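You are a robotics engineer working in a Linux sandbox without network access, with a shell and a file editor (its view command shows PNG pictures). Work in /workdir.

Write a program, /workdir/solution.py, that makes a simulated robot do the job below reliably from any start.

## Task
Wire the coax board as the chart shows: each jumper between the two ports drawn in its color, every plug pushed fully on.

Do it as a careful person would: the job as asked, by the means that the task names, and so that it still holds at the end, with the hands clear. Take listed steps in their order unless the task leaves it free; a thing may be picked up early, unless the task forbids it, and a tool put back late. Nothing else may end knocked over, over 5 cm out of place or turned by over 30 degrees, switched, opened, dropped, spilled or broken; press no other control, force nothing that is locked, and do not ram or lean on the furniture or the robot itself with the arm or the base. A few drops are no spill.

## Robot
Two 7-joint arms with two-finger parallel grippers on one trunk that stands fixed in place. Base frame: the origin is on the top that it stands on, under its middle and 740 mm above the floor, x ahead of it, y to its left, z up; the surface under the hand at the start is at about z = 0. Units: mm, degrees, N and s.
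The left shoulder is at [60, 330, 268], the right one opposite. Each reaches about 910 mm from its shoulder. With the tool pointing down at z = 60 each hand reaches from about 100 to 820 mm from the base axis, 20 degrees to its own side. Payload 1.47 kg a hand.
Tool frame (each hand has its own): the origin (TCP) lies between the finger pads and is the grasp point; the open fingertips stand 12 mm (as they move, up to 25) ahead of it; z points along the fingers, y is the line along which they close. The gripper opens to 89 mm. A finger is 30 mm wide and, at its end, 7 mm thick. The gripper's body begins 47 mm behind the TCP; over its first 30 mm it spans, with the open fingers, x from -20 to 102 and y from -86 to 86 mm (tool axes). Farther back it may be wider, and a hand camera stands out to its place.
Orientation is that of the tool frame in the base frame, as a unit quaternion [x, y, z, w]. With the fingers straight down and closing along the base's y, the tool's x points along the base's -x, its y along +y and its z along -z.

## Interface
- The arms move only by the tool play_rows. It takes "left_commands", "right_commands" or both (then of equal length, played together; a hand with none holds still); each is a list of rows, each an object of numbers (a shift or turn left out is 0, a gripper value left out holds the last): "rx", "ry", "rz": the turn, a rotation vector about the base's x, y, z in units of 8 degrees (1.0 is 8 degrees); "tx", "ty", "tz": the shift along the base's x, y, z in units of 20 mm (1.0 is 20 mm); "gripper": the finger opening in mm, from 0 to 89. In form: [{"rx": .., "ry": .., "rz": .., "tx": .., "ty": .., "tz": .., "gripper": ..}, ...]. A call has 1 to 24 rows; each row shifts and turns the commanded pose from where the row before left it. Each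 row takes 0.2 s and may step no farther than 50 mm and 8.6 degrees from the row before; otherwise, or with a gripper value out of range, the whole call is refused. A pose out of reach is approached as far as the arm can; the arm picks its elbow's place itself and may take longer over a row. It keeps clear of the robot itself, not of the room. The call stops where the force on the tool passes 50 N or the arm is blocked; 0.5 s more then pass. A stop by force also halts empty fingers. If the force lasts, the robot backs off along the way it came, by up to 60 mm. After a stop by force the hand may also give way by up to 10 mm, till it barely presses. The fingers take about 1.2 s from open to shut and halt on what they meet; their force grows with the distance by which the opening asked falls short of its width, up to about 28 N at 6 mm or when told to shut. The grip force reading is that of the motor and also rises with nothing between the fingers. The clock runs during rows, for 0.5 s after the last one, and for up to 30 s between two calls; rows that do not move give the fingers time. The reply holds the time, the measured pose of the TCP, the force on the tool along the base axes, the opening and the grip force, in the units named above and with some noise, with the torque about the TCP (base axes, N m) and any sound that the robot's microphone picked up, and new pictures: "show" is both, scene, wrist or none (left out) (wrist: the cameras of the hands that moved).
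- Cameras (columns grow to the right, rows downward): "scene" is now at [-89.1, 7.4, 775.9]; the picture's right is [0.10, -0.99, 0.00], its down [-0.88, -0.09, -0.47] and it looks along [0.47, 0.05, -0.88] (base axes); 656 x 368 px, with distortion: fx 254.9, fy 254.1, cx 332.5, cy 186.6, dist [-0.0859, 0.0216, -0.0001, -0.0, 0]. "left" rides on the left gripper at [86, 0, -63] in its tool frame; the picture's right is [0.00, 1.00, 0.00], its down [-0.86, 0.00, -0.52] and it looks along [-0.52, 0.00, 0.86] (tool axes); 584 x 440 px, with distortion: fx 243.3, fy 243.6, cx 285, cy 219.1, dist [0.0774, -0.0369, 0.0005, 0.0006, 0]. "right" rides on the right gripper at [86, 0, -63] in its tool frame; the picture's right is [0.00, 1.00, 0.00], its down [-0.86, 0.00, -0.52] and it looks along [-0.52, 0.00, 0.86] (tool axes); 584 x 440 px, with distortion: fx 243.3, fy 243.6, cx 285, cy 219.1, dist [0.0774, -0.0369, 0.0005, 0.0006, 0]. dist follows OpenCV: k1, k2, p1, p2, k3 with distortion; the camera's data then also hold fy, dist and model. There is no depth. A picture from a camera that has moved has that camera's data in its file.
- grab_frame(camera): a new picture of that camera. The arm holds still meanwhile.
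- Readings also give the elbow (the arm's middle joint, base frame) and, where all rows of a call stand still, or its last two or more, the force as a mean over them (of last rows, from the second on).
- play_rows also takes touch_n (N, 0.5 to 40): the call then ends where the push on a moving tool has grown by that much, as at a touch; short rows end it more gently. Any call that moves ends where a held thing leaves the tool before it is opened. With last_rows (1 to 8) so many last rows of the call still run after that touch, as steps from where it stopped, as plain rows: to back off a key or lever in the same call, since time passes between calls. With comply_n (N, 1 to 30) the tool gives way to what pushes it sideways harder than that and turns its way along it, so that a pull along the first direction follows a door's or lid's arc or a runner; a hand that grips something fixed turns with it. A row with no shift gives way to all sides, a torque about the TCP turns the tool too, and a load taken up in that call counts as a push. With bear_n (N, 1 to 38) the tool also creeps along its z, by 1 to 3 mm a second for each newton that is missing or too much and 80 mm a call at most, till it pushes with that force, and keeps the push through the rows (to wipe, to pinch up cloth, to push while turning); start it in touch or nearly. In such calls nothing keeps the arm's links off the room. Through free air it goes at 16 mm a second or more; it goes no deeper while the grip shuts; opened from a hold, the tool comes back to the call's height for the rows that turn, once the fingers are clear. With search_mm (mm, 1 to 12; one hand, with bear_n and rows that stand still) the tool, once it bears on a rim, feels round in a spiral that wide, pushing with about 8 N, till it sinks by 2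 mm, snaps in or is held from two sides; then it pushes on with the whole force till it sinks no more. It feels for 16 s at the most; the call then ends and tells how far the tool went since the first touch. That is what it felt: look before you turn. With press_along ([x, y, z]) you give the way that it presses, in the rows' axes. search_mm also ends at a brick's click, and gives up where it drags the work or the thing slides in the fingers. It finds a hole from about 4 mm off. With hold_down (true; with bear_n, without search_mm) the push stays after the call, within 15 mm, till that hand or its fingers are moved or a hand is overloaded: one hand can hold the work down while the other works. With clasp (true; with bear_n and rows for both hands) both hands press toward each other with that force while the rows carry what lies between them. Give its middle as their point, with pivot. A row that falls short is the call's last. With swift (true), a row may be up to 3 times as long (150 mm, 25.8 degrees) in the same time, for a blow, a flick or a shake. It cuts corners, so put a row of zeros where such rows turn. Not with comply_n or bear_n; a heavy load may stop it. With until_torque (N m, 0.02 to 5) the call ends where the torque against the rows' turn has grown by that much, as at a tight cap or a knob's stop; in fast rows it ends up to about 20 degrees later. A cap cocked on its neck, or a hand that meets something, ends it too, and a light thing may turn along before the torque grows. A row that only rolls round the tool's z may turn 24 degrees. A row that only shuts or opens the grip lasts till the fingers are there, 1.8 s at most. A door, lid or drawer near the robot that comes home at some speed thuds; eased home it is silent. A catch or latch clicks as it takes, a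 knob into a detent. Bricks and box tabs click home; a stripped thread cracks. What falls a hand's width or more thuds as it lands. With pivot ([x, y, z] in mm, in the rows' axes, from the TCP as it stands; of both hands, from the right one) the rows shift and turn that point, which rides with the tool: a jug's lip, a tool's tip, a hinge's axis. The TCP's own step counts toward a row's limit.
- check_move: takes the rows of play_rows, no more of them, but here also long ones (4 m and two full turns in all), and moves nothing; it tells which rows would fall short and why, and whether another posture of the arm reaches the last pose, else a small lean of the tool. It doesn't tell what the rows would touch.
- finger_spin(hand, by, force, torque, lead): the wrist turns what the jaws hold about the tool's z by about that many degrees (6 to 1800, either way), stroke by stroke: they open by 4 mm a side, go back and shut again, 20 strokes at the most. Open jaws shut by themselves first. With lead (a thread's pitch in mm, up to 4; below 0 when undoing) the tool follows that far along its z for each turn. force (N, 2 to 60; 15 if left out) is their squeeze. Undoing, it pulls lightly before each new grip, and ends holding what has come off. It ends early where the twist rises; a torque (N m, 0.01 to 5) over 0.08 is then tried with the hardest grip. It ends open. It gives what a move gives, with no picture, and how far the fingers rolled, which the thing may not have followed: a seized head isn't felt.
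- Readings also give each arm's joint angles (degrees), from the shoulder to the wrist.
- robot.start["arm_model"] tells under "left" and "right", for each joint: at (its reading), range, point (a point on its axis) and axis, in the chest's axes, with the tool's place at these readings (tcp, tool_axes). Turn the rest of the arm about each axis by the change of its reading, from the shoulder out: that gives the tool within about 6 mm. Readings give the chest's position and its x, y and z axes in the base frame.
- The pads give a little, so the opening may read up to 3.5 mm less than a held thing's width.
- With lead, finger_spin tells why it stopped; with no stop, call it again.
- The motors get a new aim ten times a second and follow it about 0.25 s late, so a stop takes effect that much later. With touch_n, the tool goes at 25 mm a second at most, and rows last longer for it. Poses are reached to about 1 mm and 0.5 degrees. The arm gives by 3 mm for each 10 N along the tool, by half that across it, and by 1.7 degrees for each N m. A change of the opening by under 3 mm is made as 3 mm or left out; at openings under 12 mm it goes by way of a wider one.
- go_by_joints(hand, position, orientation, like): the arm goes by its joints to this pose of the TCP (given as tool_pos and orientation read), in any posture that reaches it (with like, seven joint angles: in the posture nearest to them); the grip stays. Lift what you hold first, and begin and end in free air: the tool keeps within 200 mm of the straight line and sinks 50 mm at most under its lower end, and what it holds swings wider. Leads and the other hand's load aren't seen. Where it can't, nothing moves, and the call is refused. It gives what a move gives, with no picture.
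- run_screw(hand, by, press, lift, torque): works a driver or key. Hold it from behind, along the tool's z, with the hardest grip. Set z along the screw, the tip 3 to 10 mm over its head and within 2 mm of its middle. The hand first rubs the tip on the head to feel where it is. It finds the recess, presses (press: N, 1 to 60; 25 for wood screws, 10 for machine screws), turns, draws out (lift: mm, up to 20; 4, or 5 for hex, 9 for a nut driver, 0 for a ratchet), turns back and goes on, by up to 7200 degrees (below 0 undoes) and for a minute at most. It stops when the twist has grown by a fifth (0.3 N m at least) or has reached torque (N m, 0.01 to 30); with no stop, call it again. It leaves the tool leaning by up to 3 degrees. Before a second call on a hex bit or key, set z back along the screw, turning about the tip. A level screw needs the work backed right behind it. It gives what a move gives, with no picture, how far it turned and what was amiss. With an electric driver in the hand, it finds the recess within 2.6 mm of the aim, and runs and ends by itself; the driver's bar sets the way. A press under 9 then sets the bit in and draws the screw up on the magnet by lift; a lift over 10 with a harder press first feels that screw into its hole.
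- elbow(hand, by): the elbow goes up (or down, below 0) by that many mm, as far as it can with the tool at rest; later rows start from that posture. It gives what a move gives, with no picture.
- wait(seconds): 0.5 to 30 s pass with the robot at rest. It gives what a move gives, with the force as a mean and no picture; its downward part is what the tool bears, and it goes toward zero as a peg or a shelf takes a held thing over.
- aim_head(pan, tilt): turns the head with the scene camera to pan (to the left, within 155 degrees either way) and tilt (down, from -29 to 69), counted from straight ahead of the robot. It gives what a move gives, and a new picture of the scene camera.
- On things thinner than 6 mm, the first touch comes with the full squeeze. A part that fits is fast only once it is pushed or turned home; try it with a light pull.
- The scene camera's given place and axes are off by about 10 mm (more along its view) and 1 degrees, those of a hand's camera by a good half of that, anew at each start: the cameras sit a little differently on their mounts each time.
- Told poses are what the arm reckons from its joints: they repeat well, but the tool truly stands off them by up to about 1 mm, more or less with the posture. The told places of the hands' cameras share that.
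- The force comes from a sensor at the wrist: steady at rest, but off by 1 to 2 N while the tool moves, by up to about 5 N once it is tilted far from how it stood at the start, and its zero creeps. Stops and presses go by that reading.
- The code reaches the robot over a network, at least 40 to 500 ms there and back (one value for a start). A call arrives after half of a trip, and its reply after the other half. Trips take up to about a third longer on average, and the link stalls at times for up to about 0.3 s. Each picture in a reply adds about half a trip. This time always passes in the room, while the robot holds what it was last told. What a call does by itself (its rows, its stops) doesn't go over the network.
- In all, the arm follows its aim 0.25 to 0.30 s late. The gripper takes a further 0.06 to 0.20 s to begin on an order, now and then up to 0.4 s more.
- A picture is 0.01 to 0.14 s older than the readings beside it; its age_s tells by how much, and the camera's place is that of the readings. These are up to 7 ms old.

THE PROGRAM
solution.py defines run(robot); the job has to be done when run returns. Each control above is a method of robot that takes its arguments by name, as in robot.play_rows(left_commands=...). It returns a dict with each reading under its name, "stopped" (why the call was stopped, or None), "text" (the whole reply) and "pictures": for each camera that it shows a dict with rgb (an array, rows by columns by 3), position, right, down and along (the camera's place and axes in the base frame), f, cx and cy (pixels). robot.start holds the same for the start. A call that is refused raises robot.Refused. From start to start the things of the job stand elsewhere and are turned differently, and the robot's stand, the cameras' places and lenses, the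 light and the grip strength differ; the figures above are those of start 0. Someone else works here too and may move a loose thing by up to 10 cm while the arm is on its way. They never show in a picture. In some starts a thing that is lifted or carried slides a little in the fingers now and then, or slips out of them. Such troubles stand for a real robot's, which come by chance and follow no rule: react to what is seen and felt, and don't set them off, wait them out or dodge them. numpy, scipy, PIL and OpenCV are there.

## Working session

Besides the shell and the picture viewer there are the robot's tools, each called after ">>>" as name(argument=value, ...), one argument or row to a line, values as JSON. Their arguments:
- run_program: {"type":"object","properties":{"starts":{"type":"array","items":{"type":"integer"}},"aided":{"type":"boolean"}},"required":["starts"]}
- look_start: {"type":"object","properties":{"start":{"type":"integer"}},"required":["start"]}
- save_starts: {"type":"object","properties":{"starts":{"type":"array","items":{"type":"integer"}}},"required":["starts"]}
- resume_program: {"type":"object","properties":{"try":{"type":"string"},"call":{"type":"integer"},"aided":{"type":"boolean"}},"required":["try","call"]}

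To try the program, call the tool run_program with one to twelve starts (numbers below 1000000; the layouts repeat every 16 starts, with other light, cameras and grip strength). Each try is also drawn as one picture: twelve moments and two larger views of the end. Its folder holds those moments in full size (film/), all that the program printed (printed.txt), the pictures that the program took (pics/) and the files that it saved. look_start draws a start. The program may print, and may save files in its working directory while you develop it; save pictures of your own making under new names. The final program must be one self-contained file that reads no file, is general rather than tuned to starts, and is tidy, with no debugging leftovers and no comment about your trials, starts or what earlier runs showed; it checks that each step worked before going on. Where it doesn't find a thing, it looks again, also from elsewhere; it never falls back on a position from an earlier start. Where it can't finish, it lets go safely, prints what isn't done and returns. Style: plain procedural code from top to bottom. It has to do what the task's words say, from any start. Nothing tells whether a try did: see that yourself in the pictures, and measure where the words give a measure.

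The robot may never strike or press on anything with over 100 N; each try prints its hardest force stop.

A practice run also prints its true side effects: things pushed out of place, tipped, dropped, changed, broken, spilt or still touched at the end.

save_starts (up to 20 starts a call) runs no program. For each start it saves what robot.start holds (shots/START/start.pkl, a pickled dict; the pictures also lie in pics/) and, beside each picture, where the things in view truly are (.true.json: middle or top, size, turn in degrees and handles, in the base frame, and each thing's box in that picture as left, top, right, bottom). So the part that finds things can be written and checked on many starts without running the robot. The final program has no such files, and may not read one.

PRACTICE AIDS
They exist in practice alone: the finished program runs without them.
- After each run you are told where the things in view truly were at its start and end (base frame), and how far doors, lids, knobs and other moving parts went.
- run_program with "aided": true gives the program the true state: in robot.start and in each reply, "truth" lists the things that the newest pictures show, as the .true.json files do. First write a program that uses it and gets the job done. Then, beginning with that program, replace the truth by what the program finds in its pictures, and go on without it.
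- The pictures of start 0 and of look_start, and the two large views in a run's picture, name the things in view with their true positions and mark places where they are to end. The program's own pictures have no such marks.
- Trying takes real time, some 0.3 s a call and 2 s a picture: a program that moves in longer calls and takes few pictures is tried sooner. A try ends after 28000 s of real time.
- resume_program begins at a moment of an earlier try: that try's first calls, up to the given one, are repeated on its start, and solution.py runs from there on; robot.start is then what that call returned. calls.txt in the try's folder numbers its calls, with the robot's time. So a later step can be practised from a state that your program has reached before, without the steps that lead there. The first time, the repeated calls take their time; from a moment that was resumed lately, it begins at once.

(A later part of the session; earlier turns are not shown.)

```bash
cd /workdir && cat src/b_motion.py
```

```text
# ---------------------------------------------------------------- the arms and what they may hit

def build_arm(start, hand):
    """The joints of an arm, and balls that cover its links."""
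    model = start['arm_model'][hand]
    chest, origin = np.array(start['chest axes']).T, np.array(start['chest position'])
    w = unit(np.array(model['axis']) @ chest.T)
    p = np.array(model['point']) @ chest.T + origin
    cross = np.array([np.cross(np.eye(3), axis) for axis in w])
    upper, fore = unit(p[2] - p[1]), w[4] * np.sign(w[4] @ (p[3] - p[4]))
    aside = w * np.sign(w[0, 2])
    links = [
        [(*p[0, :2], z, r) for z, r in ((0, 66), (55, 57), (105, 57), (155, 57), (210, 58), (265, 60))],
        [(*(p[1] + upper * d + aside[1] * s), r) for d, s, r in ((0, 78, 63), (70, 78, 63), (135, 55, 63), (190, 0, 58))],
        [(*(p[2] - upper * 25), 56), (*p[3], 58)],
        [(*(p[3] - aside[3] * 70), 56), (*(p[4] + fore * 280 - aside[3] * 45), 60), (*(p[4] + fore * 215), 55)],
        [(*(p[4] + fore * d + aside[5] * s), r) for d, s, r in ((150, 0, 54), (80, -25, 58), (0, -55, 52))],
        [(*(p[4] + aside[5] * 10), 52)]]
    limits = np.radians(model['range'])
    limits[5, 0] = 0  # the wrist is never to be bent the other way
    return SimpleNamespace(
        at=np.radians(model['at']), limits=limits, points=p, axes=w, cross=cross,
        cross2=cross @ cross, links=[np.array(balls) for balls in links], tcp=chest @ model['tcp'] + origin,
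        frame=Rotation.from_matrix(chest @ np.array(model['tool_axes']).T).as_matrix())


def hand_balls(width):
    """Balls over the hand in its tool frame; the first eight are its fingers."""
    tip, y = 25.5 - 13.5 * (width / 89) ** 2, width / 2
    half = [(-11, y + 4, tip - 5, 5), (11, y + 4, tip - 5, 5), (-8, y + 7, tip - 21, 9), (8, y + 7, tip - 21, 9),
            (0, y + 13, -22, 17), (0, y + 22, -45, 18), (5, 16, -68, 31), (3, 16, -100, 35), (92, 10, -81, 21)]
    middle = [(0, 0, -135, 43), (0, 0, -175, 43), (0, 0, -212, 45), (0, 0, -250, 49), (-40, 0, -100, 28),
              (62, 0, -106, 14)]
    return np.array([(x, s * y, z, r) for x, y, z, r in half for s in (-1, 1)] + middle, float)


def forward(arm, q):
    """For many postures at once: the tool's place and axes, the joints' points and axes, the links' frames."""
    frame, shift = np.broadcast_to(np.eye(3), (len(q), 3, 3)), np.zeros((len(q), 3))
    points, axes, links = [], [], []
    for j, angle in enumerate((q - arm.at).T[..., None, None]):
        points.append(frame @ arm.points[j] + shift)
        axes.append(frame @ arm.axes[j])
        frame = frame @ (np.eye(3) + np.sin(angle) * arm.cross[j] + (1 - np.cos(angle)) * arm.cross2[j])
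        shift = points[j] - frame @ arm.points[j]
        links.append((frame, shift))
    return frame @ arm.tcp + shift, frame @ arm.frame, np.stack(points, 1), np.stack(axes, 1), links


def body_balls(hand, q, width):
    """Centres and radii of the balls of a hand and then of its arm, for many postures."""
    arm, own = bot.arms[hand], hand_balls(width)
    tcp, frame, _, _, links = forward(arm, q)
    parts = [(own, (frame, tcp)), *zip(arm.links, links)]
    centres = [balls[:, :3] @ axes.transpose(0, 2, 1) + shift[:, None] for balls, (axes, shift) in parts]
    return np.concatenate(centres, 1), np.concatenate([balls[:, 3] for balls, _ in parts])


def axes_of(poses):
    poses = np.asarray(poses, float)
    turns = Rotation.from_euler('ZYX', poses[..., 3:].reshape(-1, 3), degrees=True).as_matrix()
    return turns.reshape(*poses.shape[:-1], 3, 3) * [1, -1, -1]


def pose_from(place, axes):
    return np.r_[place, Rotation.from_matrix(axes * [1, -1, -1]).as_euler('ZYX', degrees=True)]


def pose_of(hand):
    return pose_from(bot.now[hand + '_tool_pos'], Rotation.from_quat(bot.now[hand + '_orientation']).as_matrix())


def joints_of(hand):
    return np.radians(bot.now[hand + '_joint angles'])


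def pose_with(point, place, angles):
    """The pose with these angles that puts a point of the tool frame at a place."""
    return np.r_[place - axes_of([0, 0, 0, *angles]) @ point, angles]


def shifted(pose, by):
    return np.r_[pose[:3] + by, pose[3:]]


def backed(pose, by):
    return shifted(pose, -by * axes_of(pose)[:, 2])


def follow(hand, paths):
    """The postures that the arm takes along each path, and how far it misses the path."""
    arm = bot.arms[hand]
    q, postures, miss = np.tile(joints_of(hand), (len(paths), 1)), [], np.zeros(len(paths))
    for poses, wanted in zip(paths.swapaxes(0, 1), axes_of(paths).swapaxes(0, 1)):
        for _ in range(3):
            tcp, frame, points, axes, _ = forward(arm, q)
            turn = np.cross(frame, wanted, axis=1).sum(2) / 2
            error = np.c_[(poses[:, :3] - tcp) / 300, turn]
            jacobian = np.concatenate([np.cross(axes, tcp[:, None] - points) / 300, axes], 2)
            normal = jacobian.transpose(0, 2, 1) @ jacobian + 2e-3 * np.eye(6)
            q = q + np.clip((jacobian @ np.linalg.solve(normal, error[..., None]))[..., 0], -.4, .4)
        miss = np.maximum(miss, 300 * length(error))
        postures.append(q)
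    return np.stack(postures, 1), miss


def room():
    """What stands on the table: boxes as (middle, axes, half sizes), and balls."""
    head = np.array(bot.head)
    balls = [(0, 0, 25, 55), (0, 0, 80, 52), (52, 0, 92, 33), (-45, 0, 92, 38), (*head, 90)]
    balls += [(*(head * [k, k, 1] * [1, 1, k] + [15, 0, 0]), 42) for k in np.arange(.17, .95, .07)]
    boxes = []
    if bot.board is not None:
        axes = about_z(bot.board[2])
        boxes += [(on_board([0, 0, 0]), axes, (125, 200, 14)), (on_board([600, 0, 0]), axes, (200, 2000, 2000))]
        boxes += [(on_board([(x0 + x1) / 2, (y0 + y1) / 2, 0]), axes, ((x1 - x0) / 2, (y1 - y0) / 2, DEVICE_TOP))
                  for x0, x1, y0, y1, _ in DEVICES]
        balls += [(*top[:2], 43, 7) for top in on_board(PORTS)]
        balls += [(*top[:2], z, 9) for top in on_board(PORTS[list(bot.plugged)]) for z in (55, 68, 82)]
    if bot.chart is not None:
        foot, axes = chart_frame(bot.chart)
        boxes.append((foot + axes @ [0, 150, -70], axes, (215, 162, 75)))
    elif bot.board is not None:
        boxes.append((on_board([400, 0, 0]), about_z(bot.board[2]), (240, 500, 275)))
    else:
        boxes.append((np.array([750, 150, 0]), np.eye(3), (600, 700, 275)))
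    return boxes, np.array(balls + bot.loose, float)


def ball_gaps(centres, radii, others, other_radii):
    """For each ball, the gap to the nearest of the others."""
    a, b = centres.astype(np.float32), others.astype(np.float32)
    square = (a * a).sum(-1)[..., None] + (b * b).sum(-1)[..., None, :] - 2 * a @ b.swapaxes(-1, -2)
    return (np.sqrt(square.clip(0)) - other_radii.astype(np.float32)).min(-1) - radii


def room_gaps(centres, radii):
    boxes, balls = room()
    gaps = ball_gaps(centres, radii, balls[:, :3], balls[:, 3])
    for middle, axes, half in boxes:
        beyond = np.abs((centres - middle) @ axes) - half
        gaps = np.minimum(gaps, length(beyond.clip(0)) + beyond.max(-1).clip(None, 0) - radii)
    return gaps


def body_gaps(hand, q, width, alone=False):
    """The free room round each ball of a hand and its arm, for many postures; alone leaves the other arm out."""
    centres, radii = body_balls(hand, q, width)
    count, other = len(hand_balls(width)), OTHER[hand]
    gaps = room_gaps(centres, radii)
    gaps[:, 8:] = np.minimum(gaps[:, 8:], centres[:, 8:, 2] - radii[8:])
    if not alone:
        others = body_balls(other, joints_of(other)[None], bot.now[other + '_width'])
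        gaps = np.minimum(gaps, ball_gaps(centres, radii, *others) - 6)
    trunk, far = slice(count, count + 10), np.r_[:count, -3:0]
    gaps[:, far] = np.minimum(gaps[:, far], ball_gaps(centres[:, far], radii[far], centres[:, trunk], radii[trunk]))
    gaps[:, count:count + 6] = 99
    return gaps


def crowding(gaps, at_start):
    """The cost of the gaps along each way; it is endless where something would be hit."""
    cost = np.exp(-gaps.min(1).clip(0) / 12).sum(1) + .3 * np.exp(-gaps.clip(0) / 25).sum(2).mean(1)
    return np.where((gaps < np.minimum(at_start - 4, 0)).any((1, 2)), np.inf, cost)


def snagging(paths, width):
    """The cost of going through the arches of the wired jumpers, most of all sideways or with the camera, which hooks."""
    wired = [on_board(PORTS[ports]) for ports in bot.wiring.values() if set(ports) <= set(bot.plugged)]
    if not wired:
        return 0
    arches, balls = np.array([a + k * (b - a) + 35 * UP for a, b in wired for k in (.15, .5, .85)]), hand_balls(width)[:18]
    centres = paths[..., None, :3] + balls[:, :3] @ axes_of(paths).swapaxes(-1, -2)
    depth = (-ball_gaps(centres, balls[:, 3], arches, np.array(85))).clip(0, 50)
    sweeping = (depth[:, 1:] * length(np.diff(centres[..., :2], axis=1))).max(2).sum(1)
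    return sweeping / 400 + .03 * depth.max((1, 2)) + .15 * depth[..., -2:].max((1, 2))


def spread(corners, counts):
    """Poses along the straight stretches between corners, so many on each."""
    stretches = [corners[..., k, None, :] + np.linspace(0, 1, n + 1)[1:, None] * np.diff(corners, axis=-2)[..., k, None, :]
                 for k, n in enumerate(counts)]
    return np.concatenate(stretches, -2)


def steps_in(corners, mm, degrees):
    """How many steps of at most that size each stretch needs."""
    change = np.diff(corners, axis=-2)
    return np.maximum(length(change[..., :3]) / mm, length(change[..., 3:]) / degrees)


def candidates(hand, options, free, scale, either_way):
    """A hand's options with their free poses varied by so much, and if allowed with the wrist wound either way."""
    index = bot.random.integers(len(options), size=200) if scale else np.arange(len(options))
    costs, poses = (np.array(part, float)[index] for part in zip(*options))
    poses[:, list(free)] += scale * bot.random.uniform((-70, -70, -10, -35, -15, -8), (70, 70, 40, 35, 15, 8), (len(index), len(free), 6))
    now = pose_of(hand)
    poses = np.concatenate([np.tile(now, (len(poses), 1, 1)), poses], 1)
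    poses[..., 3] = np.unwrap(poses[..., 3], period=360)
    first = (np.abs(poses[..., 3] - now[3]) > 15).argmax(1) * either_way
    turn = poses[np.arange(len(poses)), first, 3] - now[3]
    other_way = poses.copy()
    other_way[..., 3] -= 360 * np.sign(turn)[:, None] * (np.arange(poses.shape[1]) >= first[:, None])
    poses, source = np.concatenate([poses, other_way[first > 0]]), np.r_[:len(poses), np.flatnonzero(first > 0)]
    costs = costs[source] + 4 * min(bot.attempt, 3) * bot.random.random(len(source))
    return cheapest(SimpleNamespace(index=index[source], corners=poses, cost=np.where(ends_in_range(hand, poses), costs, np.inf)))


def cheapest(ways, count=None):
    """The ways that can be gone, the cheapest first."""
    order = np.argsort(ways.cost)[:np.isfinite(ways.cost).sum()][:count]
    if not len(order):
        raise Trouble('there is no clear way for the arm')
    return SimpleNamespace(**{name: values[order] for name, values in vars(ways).items()})


def ends_in_range(hand, corners):
    """Leaves out ways that would plainly wind the last joint past its stop."""
    arm = bot.arms[hand]
    offset = spread(corners, [4] * (corners.shape[1] - 1))[..., :2] - arm.points[0, :2]
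    swing = np.degrees(np.unwrap(np.arctan2(offset[..., 1], offset[..., 0])))[:, 3::4]
    swing -= bearing(corners[0, 0, :2] - arm.points[0, :2])
    sense = np.sign(arm.axes[6] @ arm.frame[:, 2])
    last = bot.now[hand + '_joint angles'][6] + sense * (swing - (corners[:, 1:, 3] - corners[:, :1, 3]))
    return (np.abs(last) < 235).all(1)


def weigh(hand, ways, counts, width, hanging, alone):
    """Keeps the ways that one arm can follow without hitting anything, the easiest and roomiest first."""
    limits, begin = bot.arms[hand].limits, joints_of(hand)
    ways.paths = spread(ways.corners, counts)
    ways.q, miss = follow(hand, ways.paths)
    spare = np.degrees(np.minimum(ways.q - limits[:, 0], limits[:, 1] - ways.q))
    needed = np.minimum(12, np.degrees(np.minimum(begin - limits[:, 0], limits[:, 1] - begin)) - 3)
    ways.cost += np.where((miss > 4) | (spare < needed).any((1, 2)), np.inf, 0)
    ways.cost += 3 * np.exp(-spare.min(1).clip(0) / 15).sum(1) + .06 * np.abs(np.diff(ways.q, axis=1)).sum((1, 2))
    ways.cost += .15 * (ways.q[:, -1, [2, 4]] ** 2).sum(1) + 4 * (np.abs(ways.q[..., 2]).max(1) / 1.5) ** 4
    ways = cheapest(ways, 150)
    gaps = body_gaps(hand, ways.q.reshape(-1, 7), width, alone).reshape(*ways.q.shape[:2], -1)
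    ways.cost += crowding(gaps, body_gaps(hand, begin[None], width, alone)) + snagging(ways.paths, width)
    if hanging:
        ends = np.r_[0, counts.cumsum()]
        cable = ways.paths[:, ends[hanging[0]]:ends[hanging[1]], None, :3] - np.outer([90, 160, 230, 300], UP)
        other, radii = body_balls(OTHER[hand], joints_of(OTHER[hand])[None], 89)
        free = np.minimum(room_gaps(cable, 0), ball_gaps(cable, 0, other[0], radii))
        ways.cost += 6 * np.exp(-free.min((1, 2)).clip(0) / 40)
    return cheapest(ways, 60)


def pair_up(left, right, width):
    """The cost and the numbers of the best two ways on which hands that are joined by a jumper
    neither meet, nor stretch it, nor lead it round a camera."""
    def gaps(q_left, q_right):
        return ball_gaps(*body_balls('left', q_left.reshape(-1, 7), width), *body_balls('right', q_right.reshape(-1, 7), width)) - 6

    across = right.paths[:, :, :3] - left.paths[:, None, :, :3]
    apart = length(across)
    facing = np.maximum((across[..., :2] * toward(left.paths[:, None, :, 3])[..., :2]).sum(-1),
                        -(across[..., :2] * toward(right.paths[..., 3])[..., :2]).sum(-1))
    tether = np.maximum(TETHER, 10 + np.maximum(apart[..., -1], length(pose_of('left')[:3] - pose_of('right')[:3])))
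    cost = left.cost[:, None] + right.cost + .15 * (facing.max(2) - 30).clip(0)
    cost[(apart.max(2) > tether) | (apart.min(2) < 40)] = np.inf
    pairs = cheapest(SimpleNamespace(cost=cost.ravel(), index=np.argwhere(cost == cost)), 1200).index
    for i, j in (pairs[k:k + 60].T for k in range(0, len(pairs), 60)):
        between = gaps(left.q[i], right.q[j]).reshape(len(i), apart.shape[2], -1)
        total = cost[i, j] + 2 * crowding(between, gaps(joints_of('left'), joints_of('right')))
        if np.isfinite(total.min()):
            return total.min(), {'left': i[total.argmin()], 'right': j[total.argmin()]}
    raise Trouble('the hands are in each other\'s way')


def open_ways(options, width, hanging=None, free=(), scale=0, either_way=False):
    """For each hand, the ways that its own arm can go, all in step."""
    ways = {hand: candidates(hand, options[hand], free, scale, either_way) for hand in options}
    counts = np.ceil(np.max([steps_in(w.corners, 45, 15).max(0) for w in ways.values()], 0) + .01).astype(int)
    return {hand: weigh(hand, ways[hand], counts, width or bot.now[hand + '_width'], hanging, len(ways) > 1) for hand in ways}


def plan(options, width=None, hanging=None, free=(), either_way=False):
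    """Picks for one hand, or for both, the best of its options, each a cost and a list of poses.

    Where none works, the poses with the free numbers are varied. hanging is the stretch of poses in which
    a cable dangles. Returns, by hand, the option's number, and its poses from the present one on.
    """
    for scale in (0, .5, 1, 1, 1.5, 2, 2) if free else (0,):
        try:
            ways = open_ways(options, width, hanging, free, scale, either_way)
            best = pair_up(ways['left'], ways['right'], width or 15)[1] if len(ways) > 1 else dict.fromkeys(ways, 0)
            return {hand: ways[hand].index[k] for hand, k in best.items()}, {hand: ways[hand].corners[k] for hand, k in best.items()}
        except Trouble as trouble:
            reason = str(trouble)
    raise Trouble(reason)


def play(rows, **settings):
    bot.now = bot.robot.play_rows(**{hand + '_commands': r for hand, r in rows.items()}, **settings)
    return bot.now


def rows_through(hand, poses):
    poses = np.vstack([pose_of(hand), poses])
    axes = axes_of(poses)
    turns = Rotation.from_matrix(axes[1:] @ axes[:-1].transpose(0, 2, 1)).as_rotvec(degrees=True)
    values = np.c_[np.diff(poses[:, :3], axis=0) / 20, turns / 8]
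    return [dict(zip(('tx', 'ty', 'tz', 'rx', 'ry', 'rz'), row)) for row in values.tolist()]


def travel(corners, speed=45, width=None, **settings):
    """Leads the hands along their poses, in eased stages, and checks that they get there."""
    effort = np.r_[0, np.max([steps_in(c, speed, 7.5) for c in corners.values()], 0).cumsum()]
    effort += np.arange(len(effort)) * 1e-6
    stages = np.linspace(0, effort[-1], int(effort[-1] / 15) + 2)
    for begin, end in zip(stages, stages[1:]):
        count = int((end - begin) * np.pi / 2) + 1 + (end - begin < 14)
        marks = begin + (end - begin) * (1 - np.cos(np.linspace(0, np.pi, count + 1)[1:])) / 2
        rows, goals = {}, {}
        for hand, c in corners.items():
            poses = np.column_stack([np.interp(np.r_[begin, marks], effort, column) for column in c.T])
            behind = pose_of(hand) - poses[0]
            behind[3:] = wrap(behind[3:])
            poses += np.linspace(1, 0, len(poses))[:, None] * behind
            rows[hand], goals[hand] = rows_through(hand, poses[1:]), poses[-1]
            if width and begin == 0:
                rows[hand][0]['gripper'] = width
        if play(rows, **settings)['stopped']:
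            raise Trouble('the arm was stopped: ' + str(bot.now['stopped']))
        for hand, goal in goals.items():
            off = pose_of(hand) - goal
            if length(off[:3]) > 12 or length(wrap(off[3:])) > 5:
                raise Trouble('the ' + hand + ' hand fell short')


def move(hand, *poses, speed=25, width=None):
    """A short straight move whose way is known to be clear."""
    corners = np.vstack([pose_of(hand), *poses])
    corners[:, 3] = np.unwrap(corners[:, 3], period=360)
    travel({hand: corners}, speed, width)


def round_base(hand, places, height, radius):
    """Three places at one height that lead from over one place round the arm's base to over another."""
    base = bot.arms[hand].points[0] * [1, 1, 0]
    first, last = (place[:3] * [1, 1, 0] - base for place in places)
    return [base + unit(way) * np.clip(length(way), radius, 800 - .75 * height) + height * UP for way in (first, (first + last) / 2, last)]


def ways_to(hand, pose):
    """Four corners each of a direct way to a pose and of two that rise and swing out first."""
    now = pose_of(hand)
    ways = [[now, now, now, pose]]
    for height, radius in ((max(now[2], pose[2]) + 40, 0), (max(now[2], pose[2], 400), 330)):
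        first, middle, last = round_base(hand, (now, pose), height, radius)
        ways.append([np.r_[first, now[3], now[4] * (radius == 0), 0], np.r_[middle, now[3], 0, 0],
                     np.r_[last, pose[3], pose[4] * (radius == 0), 0], pose])
    return ways


def raise_elbow(hand):
    """Takes out the sideways swing that the elbow gathers on its ways, if the hand is in free air."""
    arm, now, q = bot.arms[hand], pose_of(hand), joints_of(hand)
    if abs(q[2]) < .3 or now[2] < 200:
        return

    def errors(joints):
        tcp, frame = forward(arm, joints[None])[:2]
        return np.r_[(tcp[0] - now[:3]) / 300, (frame[0] - axes_of(now)).ravel(), joints[2] / 10]

    guess = np.r_[wrap(np.degrees(q[0] + q[2])) * np.pi / 180, q[1] * np.cos(q[2]), 0, q[3], 0, q[5:]]
    low, high = arm.limits[:, 0] + .15, arm.limits[:, 1] - .15
    upright = least_squares(errors, guess.clip(low + .01, high - .01), bounds=(low, high), max_nfev=30).x
    gaps = body_gaps(hand, np.linspace(q, upright, 12), bot.now[hand + '_width'])
    if (gaps >= np.minimum(gaps[0] - 4, 6)).all():
        try:
            bot.now = bot.robot.go_by_joints(hand=hand, position=list(bot.now[hand + '_tool_pos']), like=np.degrees(upright).tolist(),
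                                             orientation=list(bot.now[hand + '_orientation']))
            note('elbow', hand, np.degrees(q).round(), np.degrees(upright - joints_of(hand)).round())
        except bot.robot.Refused:
            bot.now = bot.robot.elbow(hand=hand, by=200)


def reach(hand, options, width=None):
    """Takes a hand to the first pose of the best option, whose number it returns; the other poses are only checked."""
    raise_elbow(hand)
    ways = [(cost, way + poses[1:]) for cost, poses in options for way in ways_to(hand, poses[0])]
    index, corners = plan({hand: ways}, width, free=(0, 1, 2), either_way=True)
    travel({hand: corners[hand][:5]}, width=width)
    return index[hand] // 3


def grip(hand, width):
    return play({hand: [{'gripper': width}]})[hand + '_width']
```

```bash
cd /workdir && cat src/c_see.py src/d_plug.py
```

```text
# ---------------------------------------------------------------- pictures

def view_of(picture, fix=np.zeros(6)):
    """A picture with its camera's place and axes, corrected by a shift and a turn on the mount."""
    u, _, v = np.linalg.svd(np.column_stack([picture['right'], picture['down'], picture['along']]))
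    return SimpleNamespace(picture=picture, rgb=picture['rgb'], f=picture['f'], place=picture['position'] + u @ v @ fix[:3],
                           axes=u @ v @ Rotation.from_rotvec(fix[3:]).as_matrix())


def look(hand):
    view = view_of(bot.robot.grab_frame(camera=hand)['pictures'][hand], bot.fix[hand])
    view.white = bot.white[hand]
    return view


def project(view, points):
    seen, lens = (np.asarray(points, float) - view.place) @ view.axes, view.picture
    x, y = (seen[..., k] / np.maximum(seen[..., 2], 1e-3) for k in (0, 1))
    k1, k2, p1, p2, k3 = lens['dist']
    s = np.minimum(x * x + y * y, 3)
    gain = 1 + s * (k1 + s * (k2 + s * k3))
    return np.stack([lens['f'] * (x * gain + 2 * p1 * x * y + p2 * (s + 2 * x * x)) + lens['cx'],
                     lens['fy'] * (y * gain + p1 * (s + 2 * y * y) + 2 * p2 * x * y) + lens['cy']], -1)


def rays(view, pixels):
    lens = view.picture
    matrix = np.array([[lens['f'], 0, lens['cx']], [0, lens['fy'], lens['cy']], [0, 0, 1.]])
    flat = cv2.undistortPoints(np.reshape(pixels, (-1, 1, 2)).astype(float), matrix, np.array(lens['dist'], float))
    return unit(np.c_[flat[:, 0], np.ones(len(flat))] @ view.axes.T)


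def sample(view, image, points, how=cv2.INTER_LINEAR):
    """The image's values at a grid of points in the room; not a number outside the picture."""
    pixels = project(view, points).clip(-9, 9999).astype(np.float32)
    return cv2.remap(image, pixels[..., 0], pixels[..., 1], how, borderValue=(np.nan,) * 4)


def grid(origin, down, across, rows, columns):
    return origin + np.arange(rows)[:, None, None] * np.asarray(down) + np.arange(columns)[:, None] * np.asarray(across)


def blurred(image, sigma):
    return cv2.GaussianBlur(np.asarray(image, np.float32), (0, 0), sigma)


def peak(scores):
    return np.unravel_index(scores.argmax(), scores.shape)


def view_pose(target, distance, yaw, tilt, above=8):
    """The pose from which the hand camera shows a target so many degrees above the picture's middle."""
    angle = np.radians(31 - above)
    return pose_with(CAMERA + distance * np.array([-np.sin(angle), 0, np.cos(angle)]), target, (yaw, tilt, 0))


def look_at(hand, target, distances, yaws, tilts):
    """Takes a picture of a place from the handiest of these distances and angles; the first ones are liked best."""
    reach(hand, [(.01 * abs(distance - distances[0]) + .03 * abs(tilt - tilts[0]), [view_pose(target, distance, yaw, tilt)])
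                 for distance in distances for yaw in yaws for tilt in tilts], 89)
    return look(hand)


# ---------------------------------------------------------------- the board and the chart

def match_board(view):
    """How well and where the pattern of the four devices shows in a picture."""
    x, y = np.meshgrid(np.arange(-116, 117, 4), np.arange(-196, 197, 4), indexing='ij')
    neutral, bright = np.zeros((2, *x.shape), np.float32)
    for x0, x1, y0, y1, brightness in DEVICES:
        inside = (x > x0) & (x < x1) & (y > y0) & (y < y1)
        neutral[inside], bright[inside] = 1, brightness - .55
    logs = np.log(blurred(view.rgb, 1) + 8)
    features, best = np.dstack([logs[..., 2] - logs[..., 0], logs.mean(2)]), (-9, None)
    for yaw in np.arange(-75, 76, 2.5):
        axes = about_z(yaw)
        corner = [350, 150, DEVICE_TOP] - axes @ [500, 600, 0]
        top = sample(view, features, grid(corner, 4 * axes[:, 0], 4 * axes[:, 1], 250, 300))
        shown = np.isfinite(top[..., :1])
        top = np.where(shown, top, np.median(features[::8, ::8], (0, 1)))
        score = (cv2.matchTemplate(top[..., 0], neutral, cv2.TM_CCOEFF_NORMED)
                 + cv2.matchTemplate(top[..., 1], bright, cv2.TM_CCOEFF_NORMED) / 2)
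        score[cv2.matchTemplate(shown.astype(np.float32), np.ones_like(bright), cv2.TM_CCORR) < .7 * bright.size] = -1
        i, j = peak(score)
        if score[i, j] > best[0]:
            best = score[i, j], np.r_[(corner + axes @ [4 * i + 116, 4 * j + 196, 0])[:2], yaw]
    return best


def port_pixel(view, top, search):
    """The pixel of the dark dot on a bare port that is within so many mm of where it is expected."""
    step, sight = .25, top - view.place
    if sight[2] > -.45 * length(sight) or length(sight) > 300:
        return None
    n = int((search + 8) / step)
    area = grid(top - [n * step, n * step, 0], (step, 0, 0), (0, step, 0), 2 * n + 1, 2 * n + 1)
    patch = sample(view, view.rgb.astype(np.float32), area, cv2.INTER_CUBIC).clip(0)
    if not np.isfinite(patch).all():
        return None
    near = grid(np.array([-8, -8]), (step, 0), (0, step), 65, 65)
    foot = 9 * sight[:2] / sight[2]
    along = (near @ foot / (foot @ foot + 1e-9)).clip(0, 1)
    blur = .7 * length(sight) / view.f / step
    brass = blurred((length(near - along[..., None] * foot) < 4.75) & (length(near) > 3.4), blur)
    score = cv2.matchTemplate(np.log((patch[..., 0] + 8) / (patch[..., 2] + 8)), brass, cv2.TM_CCOEFF_NORMED)
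    i, j = peak(score)
    light, middle = patch[..., 0] + patch[..., 1], np.s_[i + 26:i + 39, j + 26:j + 39]
    dot = (blurred(light, 1.3 * blur + 2) - blurred(light, 2))[middle] / light[middle].mean()
    a, b = peak(dot)
    if score[i, j] < .55 or dot[a, b] < .006 or {a, b} & {0, 12}:
        return None
    fine = [(low - high) / (2 * (low - 2 * mid + high)) for low, mid, high in (dot[a - 1:a + 2, b], dot[a, b - 1:b + 2])]
    return project(view, area[i + 26 + a, j + 26 + b] + step * np.r_[fine, 0])


def fit_camera(pictures, guess):
    """The board's place and the camera's offset on its mount, from the ports in some pictures."""
    def errors(values):
        views = [view_of(picture, values[3:]) for picture in pictures]
        tops = on_board(PORTS, values[:3])
        return np.array([project(views[k], tops[port]) - pixel for k, port, pixel in dots]).reshape(-1, 2)

    for search in (16, 5, 3):
        dots = [(k, port, port_pixel(view_of(picture, guess[3:]), top, search))
                for k, picture in enumerate(pictures) for port, top in enumerate(on_board(PORTS, guess[:3]))]
        dots = [dot for dot in dots if dot[2] is not None]
        guess = least_squares(lambda values: np.r_[errors(values).ravel(), values[3:6] / 30, values[6:] / .04], guess,
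                              loss='soft_l1', f_scale=.5, x_scale='jac', max_nfev=40).x
    agreeing = [dot[0] for dot, error in zip(dots, length(errors(guess))) if error < .8]
    return guess, np.bincount(np.array(agreeing, int), minlength=len(pictures))


def white_of(views):
    """The tint that the white top of the room outlets has in a camera."""
    top = on_board(grid(np.array([32, -170, DEVICE_TOP]), (4, 0, 0), (0, 4, 0), 15, 55))
    seen = np.concatenate([sample(view, view.rgb.astype(np.float32), top).reshape(-1, 3) for view in views])
    return np.median(tint_of(seen[seen.sum(1) > np.nanmedian(seen.sum(1))]), 0)


def chart_frame(chart):
    """The middle of the sheet's lower edge, and its axes: to the right, up, and out of its face."""
    lean = np.radians(CHART_LEAN)
    sheet = np.array([[0, np.sin(lean), -np.cos(lean)], [-1, 0, 0], [0, np.cos(lean), np.sin(lean)]])
    return np.array([*chart[:2], 0]), about_z(chart[2]) @ sheet


def sheet_picture(view, chart, image, step, half_width=210):
    """The chart seen from straight ahead; its rows run upward from its lower edge."""
    foot, axes = chart_frame(chart)
    return sample(view, image, grid(foot - half_width * axes[:, 0], step * axes[:, 1], step * axes[:, 0],
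                                    int(304 / step) + 1, int(2 * half_width / step) + 1))


def match_chart(view):
    """How well and where the chart's fields show in a picture."""
    grey = np.log(blurred(view.rgb.mean(2), 1) + 8)
    up, across = np.meshgrid(np.arange(0, 305, 4), np.arange(-200, 201, 4), indexing='ij')
    pattern = np.ones(up.shape, np.float32)
    for left, right, low, high in CHART_FIELDS:
        pattern -= np.clip(np.minimum.reduce([across - left, right - across, up - low, high - up]) / 4 + .5, 0, 1)
    pattern = pattern - blurred(pattern, 8)

    def tried(middle, yaw, half_width):
        sheet = sheet_picture(view, (*middle[:2], yaw), grey, 4, half_width)
        shown = np.nan_to_num(sheet) > np.percentile(np.nan_to_num(sheet), 85) - 1.3
        sheet = np.where(shown, sheet, 0)
        detail = blurred(sheet, 1) / (blurred(shown, 1) + 1e-3) - blurred(sheet, 8) / (blurred(shown, 8) + 1e-3)
        score = cv2.matchTemplate(np.where(shown, detail.clip(-.15, .15), 0), pattern, cv2.TM_CCOEFF_NORMED)[0]
        return score.max(), *(middle[:2] - about_z(yaw)[:2, 1] * (4 * score.argmax() + 200 - half_width)), yaw

    best = max(tried(on_board([ahead, 0, 0]), bot.board[2] + turn, 520)
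               for ahead in range(120, 360, 10) for turn in range(-28, 29, 4))
    for _ in range(2):
        best = max(tried(best[1:3] + about_z(best[3])[:2, :2] @ [ahead, aside], best[3] + turn, 212)
                   for ahead in range(-6, 7, 2) for aside in (0, 2) for turn in (-2, -1, 0, 1, 2))
    return best[0], np.array(best[1:])


def tint_of(rgb):
    logs = np.log(np.asarray(rgb, np.float32) + 4)
    return np.stack([logs[..., 0] - logs[..., 1], logs[..., 2] - logs[..., 1]], -1)


def read_chart(view, chart):
    """The two ports of each colour, or None where the reading makes no sense."""
    sheet = np.log(np.nan_to_num(sheet_picture(view, chart, view.rgb.astype(np.float32), 1)) + 4)
    distance = length(grid(np.array([-15, -15]), (1, 0), (0, 1), 31, 31))
    dot, ring = distance < 6, (distance > 11) & (distance < 15)
    contrast = length(cv2.filter2D(sheet, -1, dot / dot.sum() - ring / ring.sum()))
    layouts = [np.round((CHART_PORTS - [0, 160]) * scale + [210 + across, 160 + up]).astype(int)
               for scale in np.arange(.94, 1.07, .01) for across in range(-9, 10) for up in range(-7, 8)]
    marked = {}
    for port, (across, up) in enumerate(max(layouts, key=lambda layout: contrast[layout[:, 1], layout[:, 0]].sum())):
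        patch = sheet[up - 15:up + 16, across - 15:across + 16]
        change = np.median(patch[distance < 4.5], 0) - np.median(patch[ring], 0)
        tint = change[[0, 2]] - change[1]
        if length(tint) > .25:
            colour = max((name for name in TINTS if name != 'white'), key=lambda name: unit(TINTS[name]) @ tint)
            marked.setdefault(colour, []).append(port)
        elif change.mean() > .1:
            marked.setdefault('white', []).append(port)
    return marked if len(marked) == len(TINTS) and all(len(ports) == 2 for ports in marked.values()) else None


# ---------------------------------------------------------------- plugs

def likeness(view, colour):
    """How much each pixel looks like a jumper of that colour, from 0 to 1."""
    rgb = blurred(view.rgb, .6)
    tint, light = tint_of(rgb) - view.white, rgb.mean(2)
    if colour == 'white':
        wood = length(tint - (.17, -.25)) < .12
        usual = np.median(light[wood]) if wood.any() else np.median(light)
        neutral = ((.27 - length(tint)) / .12).clip(0, 1) * ((light / usual - .4) / .25).clip(0, 1)
        brightest = cv2.dilate(blurred(light * neutral, 1.5), np.ones((15, 15)))
        like = neutral * ((light / (brightest + 1) - .55) / .25).clip(0, 1)
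    else:
        tint, wanted = tint - (.08, -.12), np.subtract(TINTS[colour], (.08, -.12))
        turn = np.abs(wrap(np.degrees(np.arctan2(tint[..., 1], tint[..., 0])) - bearing(wanted)))
        least, fan = {'orange': (.3, 27), 'red': (.2, 29)}.get(colour, (.15, 50))
        like = (((length(tint) - least) / (.75 * length(wanted) - least)).clip(0, 1) * ((fan - turn) / 10).clip(0, 1)
                * (rgb.max(2) / 25).clip(0, 1))
    return like.astype(np.float32)


def blobs(view, like, distance):
    """The lines of sight to patches that have the size of a plug's boot at that distance."""
    size = 4.5 * view.f / distance
    response = blurred(like, size) - blurred(like, 2.5 * size)
    tops = (response == cv2.dilate(response, np.ones((2 * int(size) + 3,) * 2))) & (response > .16)
    pixels = np.argwhere(tops)[np.argsort(-response[tops])][:40, ::-1]
    return rays(view, pixels) if len(pixels) else np.zeros((0, 3))


def plug_match(view, like, mouths, axes):
    """How well plugs with these mouths and axes (from mouth to cable) fit the picture."""
    groups = ([(s, w) for s in (14.5, 18, 23, 28) for w in (-5, 0, 5)] + [(32, -3), (32, 3), (35, 0)],
              [(s, 0) for s in (40, 43, 46, 49, 52)],
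              [(s, w) for s in (13, 18, 23, 28) for w in (-10.5, 10.5)] + [(35, -8), (35, 8)],
              [(s, w) for s in (41, 43, 47, 52) for w in (-5.5, 5.5)],
              [(s, w) for s in (-3, 3, 7) for w in (-5.5, 5.5)])
    across = unit(np.cross(axes, mouths - view.place))
    boot, cable, beside, behind, ahead = (
        np.nan_to_num(sample(view, like, mouths[:, None] + s * axes[:, None] + w * across[:, None])).mean(1)
        for s, w in (np.array(group, float).T[..., None] for group in groups))
    return .7 * boot + .3 * cable - .7 * beside - .6 * behind - .35 * ahead


def outline(view, plug):
    """Points on a plug's outline as a camera sees it, with their outward normals and weights."""
    sight = unit(view.place - plug.mouth - 20 * plug.axis)
    facing = unit(sight - sight @ plug.axis * plug.axis)
    across = np.cross(plug.axis, facing)
    s = np.tile(np.r_[13.5:29:1.5, 32:37:1.5, 41:49:1.5], 2)[:, None]
    side = np.repeat([-1, 1], len(s) // 2)[:, None]
    slope = np.where((s > 30) & (s < 38), -.49, 0)
    lift = (slope * (plug.axis @ sight) / (facing @ sight)).clip(-.9, .9)
    outward = side * np.sqrt(1 - lift ** 2) * across + lift * facing
    angle = np.radians(np.arange(40, 141, 12.5))[:, None]
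    rim = np.cos(angle) * across + np.sin(angle) * facing
    rim_normal = np.cross(np.cross(plug.axis, rim), sight)
    points = plug.mouth + np.r_[s * plug.axis + np.interp(s, *PROFILE) * outward, SLEEVE * plug.axis + 7.4 * rim]
    normals = np.r_[outward - slope * plug.axis, -rim_normal * np.sign(rim_normal @ plug.axis)[:, None]]
    lines = unit(points - view.place)
    return points, unit(normals - lines * (normals * lines).sum(1)[:, None]), np.r_[np.where(s[:, 0] > 38, .5, 1), np.ones(len(rim))]


def edges(view, like, points, normals, search):
    """How far out along each normal the plug's edge is, and how plainly it shows."""
    steps = np.arange(-search - .5, search + .6, .25)
    line = points[:, None] + steps[:, None] * normals[:, None]
    inside = np.nan_to_num(sample(view, like, line, cv2.INTER_CUBIC))
    plain = (inside[:, :len(steps) // 2].max(1) - inside[:, len(steps) // 2:].min(1)).clip(0, 1)
    if search < 2:
        rgb = np.nan_to_num(sample(view, view.rgb.astype(np.float32), line, cv2.INTER_CUBIC))
        inside = (rgb * (rgb[:, :3].mean(1) - rgb[:, -3:].mean(1))[:, None]).sum(2)
    fall = (inside[:, :-4] - inside[:, 4:]).clip(0)
    fall = (fall - .7 * fall.max(1, keepdims=True)).clip(0) + 1e-9
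    return fall @ steps[2:-2] / fall.sum(1), plain


def fit_plug(views, likes, guess, holds=(), searches=(3.5, 2.5, 1.75, 1.75, 1.75)):
    """Moves a plug till its outline lies on the edges in the pictures.

    holds are (direction, place along the axis, weight): the plug is to stay there as guessed.
    """
    plug = SimpleNamespace(mouth=guess.mouth, axis=guess.axis)
    for search in searches:
        rows, offsets, weights = [], [], []
        for k, (view, like) in enumerate(zip(views, likes)):
            points, normals, weight = outline(view, plug)
            offset, plain = edges(view, like, points, normals, search)
            fatter = np.outer(np.ones(len(points)), np.arange(len(views)) == k)
            rows.append(np.c_[normals, np.cross(points - plug.mouth, normals), fatter])
            offsets.append(offset)
            weights.append(weight * plain)
        rows, offsets, weights = map(np.concatenate, (rows, offsets, weights))
        prior, wanted = list(np.diag([.01] * 3 + [.3] * 3 + [.7] * len(views))), [0] * (6 + len(views))
        for direction, s, weight in holds:
            prior.append(weight * np.r_[direction, np.cross(s * plug.axis, direction), np.zeros(len(views))])
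            wanted.append(weight * (guess.mouth + s * guess.axis - plug.mouth - s * plug.axis) @ direction)
        errors = offsets
        for spread_mm in (2, .8, .4, .3):
            trust = weights / np.hypot(1, errors / spread_mm)
            change = np.linalg.lstsq(np.r_[rows * trust[:, None], prior], np.r_[offsets * trust, wanted], rcond=None)[0]
            errors = offsets - rows @ change
        plug.mouth, plug.axis = plug.mouth + change[:3], unit(plug.axis + np.cross(change[3:6], plug.axis))
    plug.middle = plug.mouth + 19 * plug.axis
    plug.fit = np.mean((weights > .15) & (np.abs(errors) < .6))
    plug.match = min(plug_match(view, like, plug.mouth[None], plug.axis[None])[0] for view, like in zip(views, likes))
    return plug


def best_guess(views, likes, middle, axes):
    """The plug, among these axes, that best explains a blob."""
    mouths = (middle - np.arange(12, 29, 2)[:, None, None] * axes).reshape(-1, 3)
    axes = np.tile(axes, (9, 1))
    match = np.mean([plug_match(view, like, mouths, axes) for view, like in zip(views, likes)], 0)
    return SimpleNamespace(mouth=mouths[match.argmax()], axis=axes[match.argmax()], match=match.max())


def plainest(plugs):
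    """The plugs that fit well, the plainest first, and each only once."""
    kept = []
    for plug in sorted(plugs, key=lambda plug: -plug.match - plug.fit):
        if plug.match > .35 and plug.fit > .6 and all(length(plug.middle - other.middle) > 12 for other in kept):
            kept.append(plug)
    return kept


def behind_chart(view, place):
    foot, axes = chart_frame(bot.chart)
    eye, point = (view.place - foot) @ axes, (place - foot) @ axes
    across, up, _ = eye + (point - eye) * eye[2] / (eye[2] - point[2])
    return eye[2] * point[2] < 0 and abs(across) < 215 and -5 < up < 315


def lying_plugs(view, colour):
    """The plugs of a colour that one picture shows, taken to lie on the table; the plainest first."""
    like, found = likeness(view, colour), []
    flat = np.array([about_z(yaw)[0] for yaw in range(0, 360, 10)])
    for line in blobs(view, like, view.place[2] * 1.15):
        middle = view.place + line * (7.4 - view.place[2]) / min(line[2], -1e-3)
        if line[2] > -.45 or behind_chart(view, middle):
            continue
        guess = best_guess([view], [like], middle, flat)
        if guess.match > .25:
            found.append(fit_plug([view], [like], guess, holds=((UP, 0, 9), (UP, 30, 9))))
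    return plainest(found)


def plugs_in(views, colour, near, within):
    """The plugs of a colour that two or more pictures show about a place; the plainest first."""
    likes, found = [likeness(view, colour) for view in views], []
    first, second = (blobs(views[k], likes[k], length(near - views[k].place)) for k in (0, -1))
    k = np.arange(300) + .5
    axes = np.c_[np.sin(np.arccos(1 - k / 150))[:, None] * np.c_[np.cos(2.4 * k), np.sin(2.4 * k)], 1 - k / 150]
    for a in first:
        for b in second:
            s, t = np.linalg.lstsq(np.c_[a, -b], views[-1].place - views[0].place, rcond=None)[0]
            ends = views[0].place + s * a, views[-1].place + t * b
            if min(s, t) > 60 and length(ends[0] - ends[1]) < 7 and length(ends[0] - near) < within:
                guess = best_guess(views, likes, (ends[0] + ends[1]) / 2, axes)
                if guess.match > .25:
                    found.append(fit_plug(views, likes, guess))
    return plainest(found)


def cable_above(views, likes, plug):
    """Points along the cable that rises from a hanging plug; beyond the pictures it is taken to straighten."""
    points, way = [plug.mouth + 42 * plug.axis], plug.axis
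    for _ in range(14):
        ahead = points[-1] + 12 * way
        area = grid(ahead - [8, 8, 0], (.5, 0, 0), (0, .5, 0), 33, 33)
        score = blurred(np.nan_to_num(np.prod([sample(view, like, area) for view, like in zip(views, likes)], 0)), 3)
        best = peak(score * (1 - length(area - ahead) / 25))
        way = unit(unit(area[best] - points[-1]) + .5 * way) if score[best] > .1 else unit(way + .25 * UP)
        points.append(area[best] if score[best] > .1 else ahead)
    return np.array(points)
```

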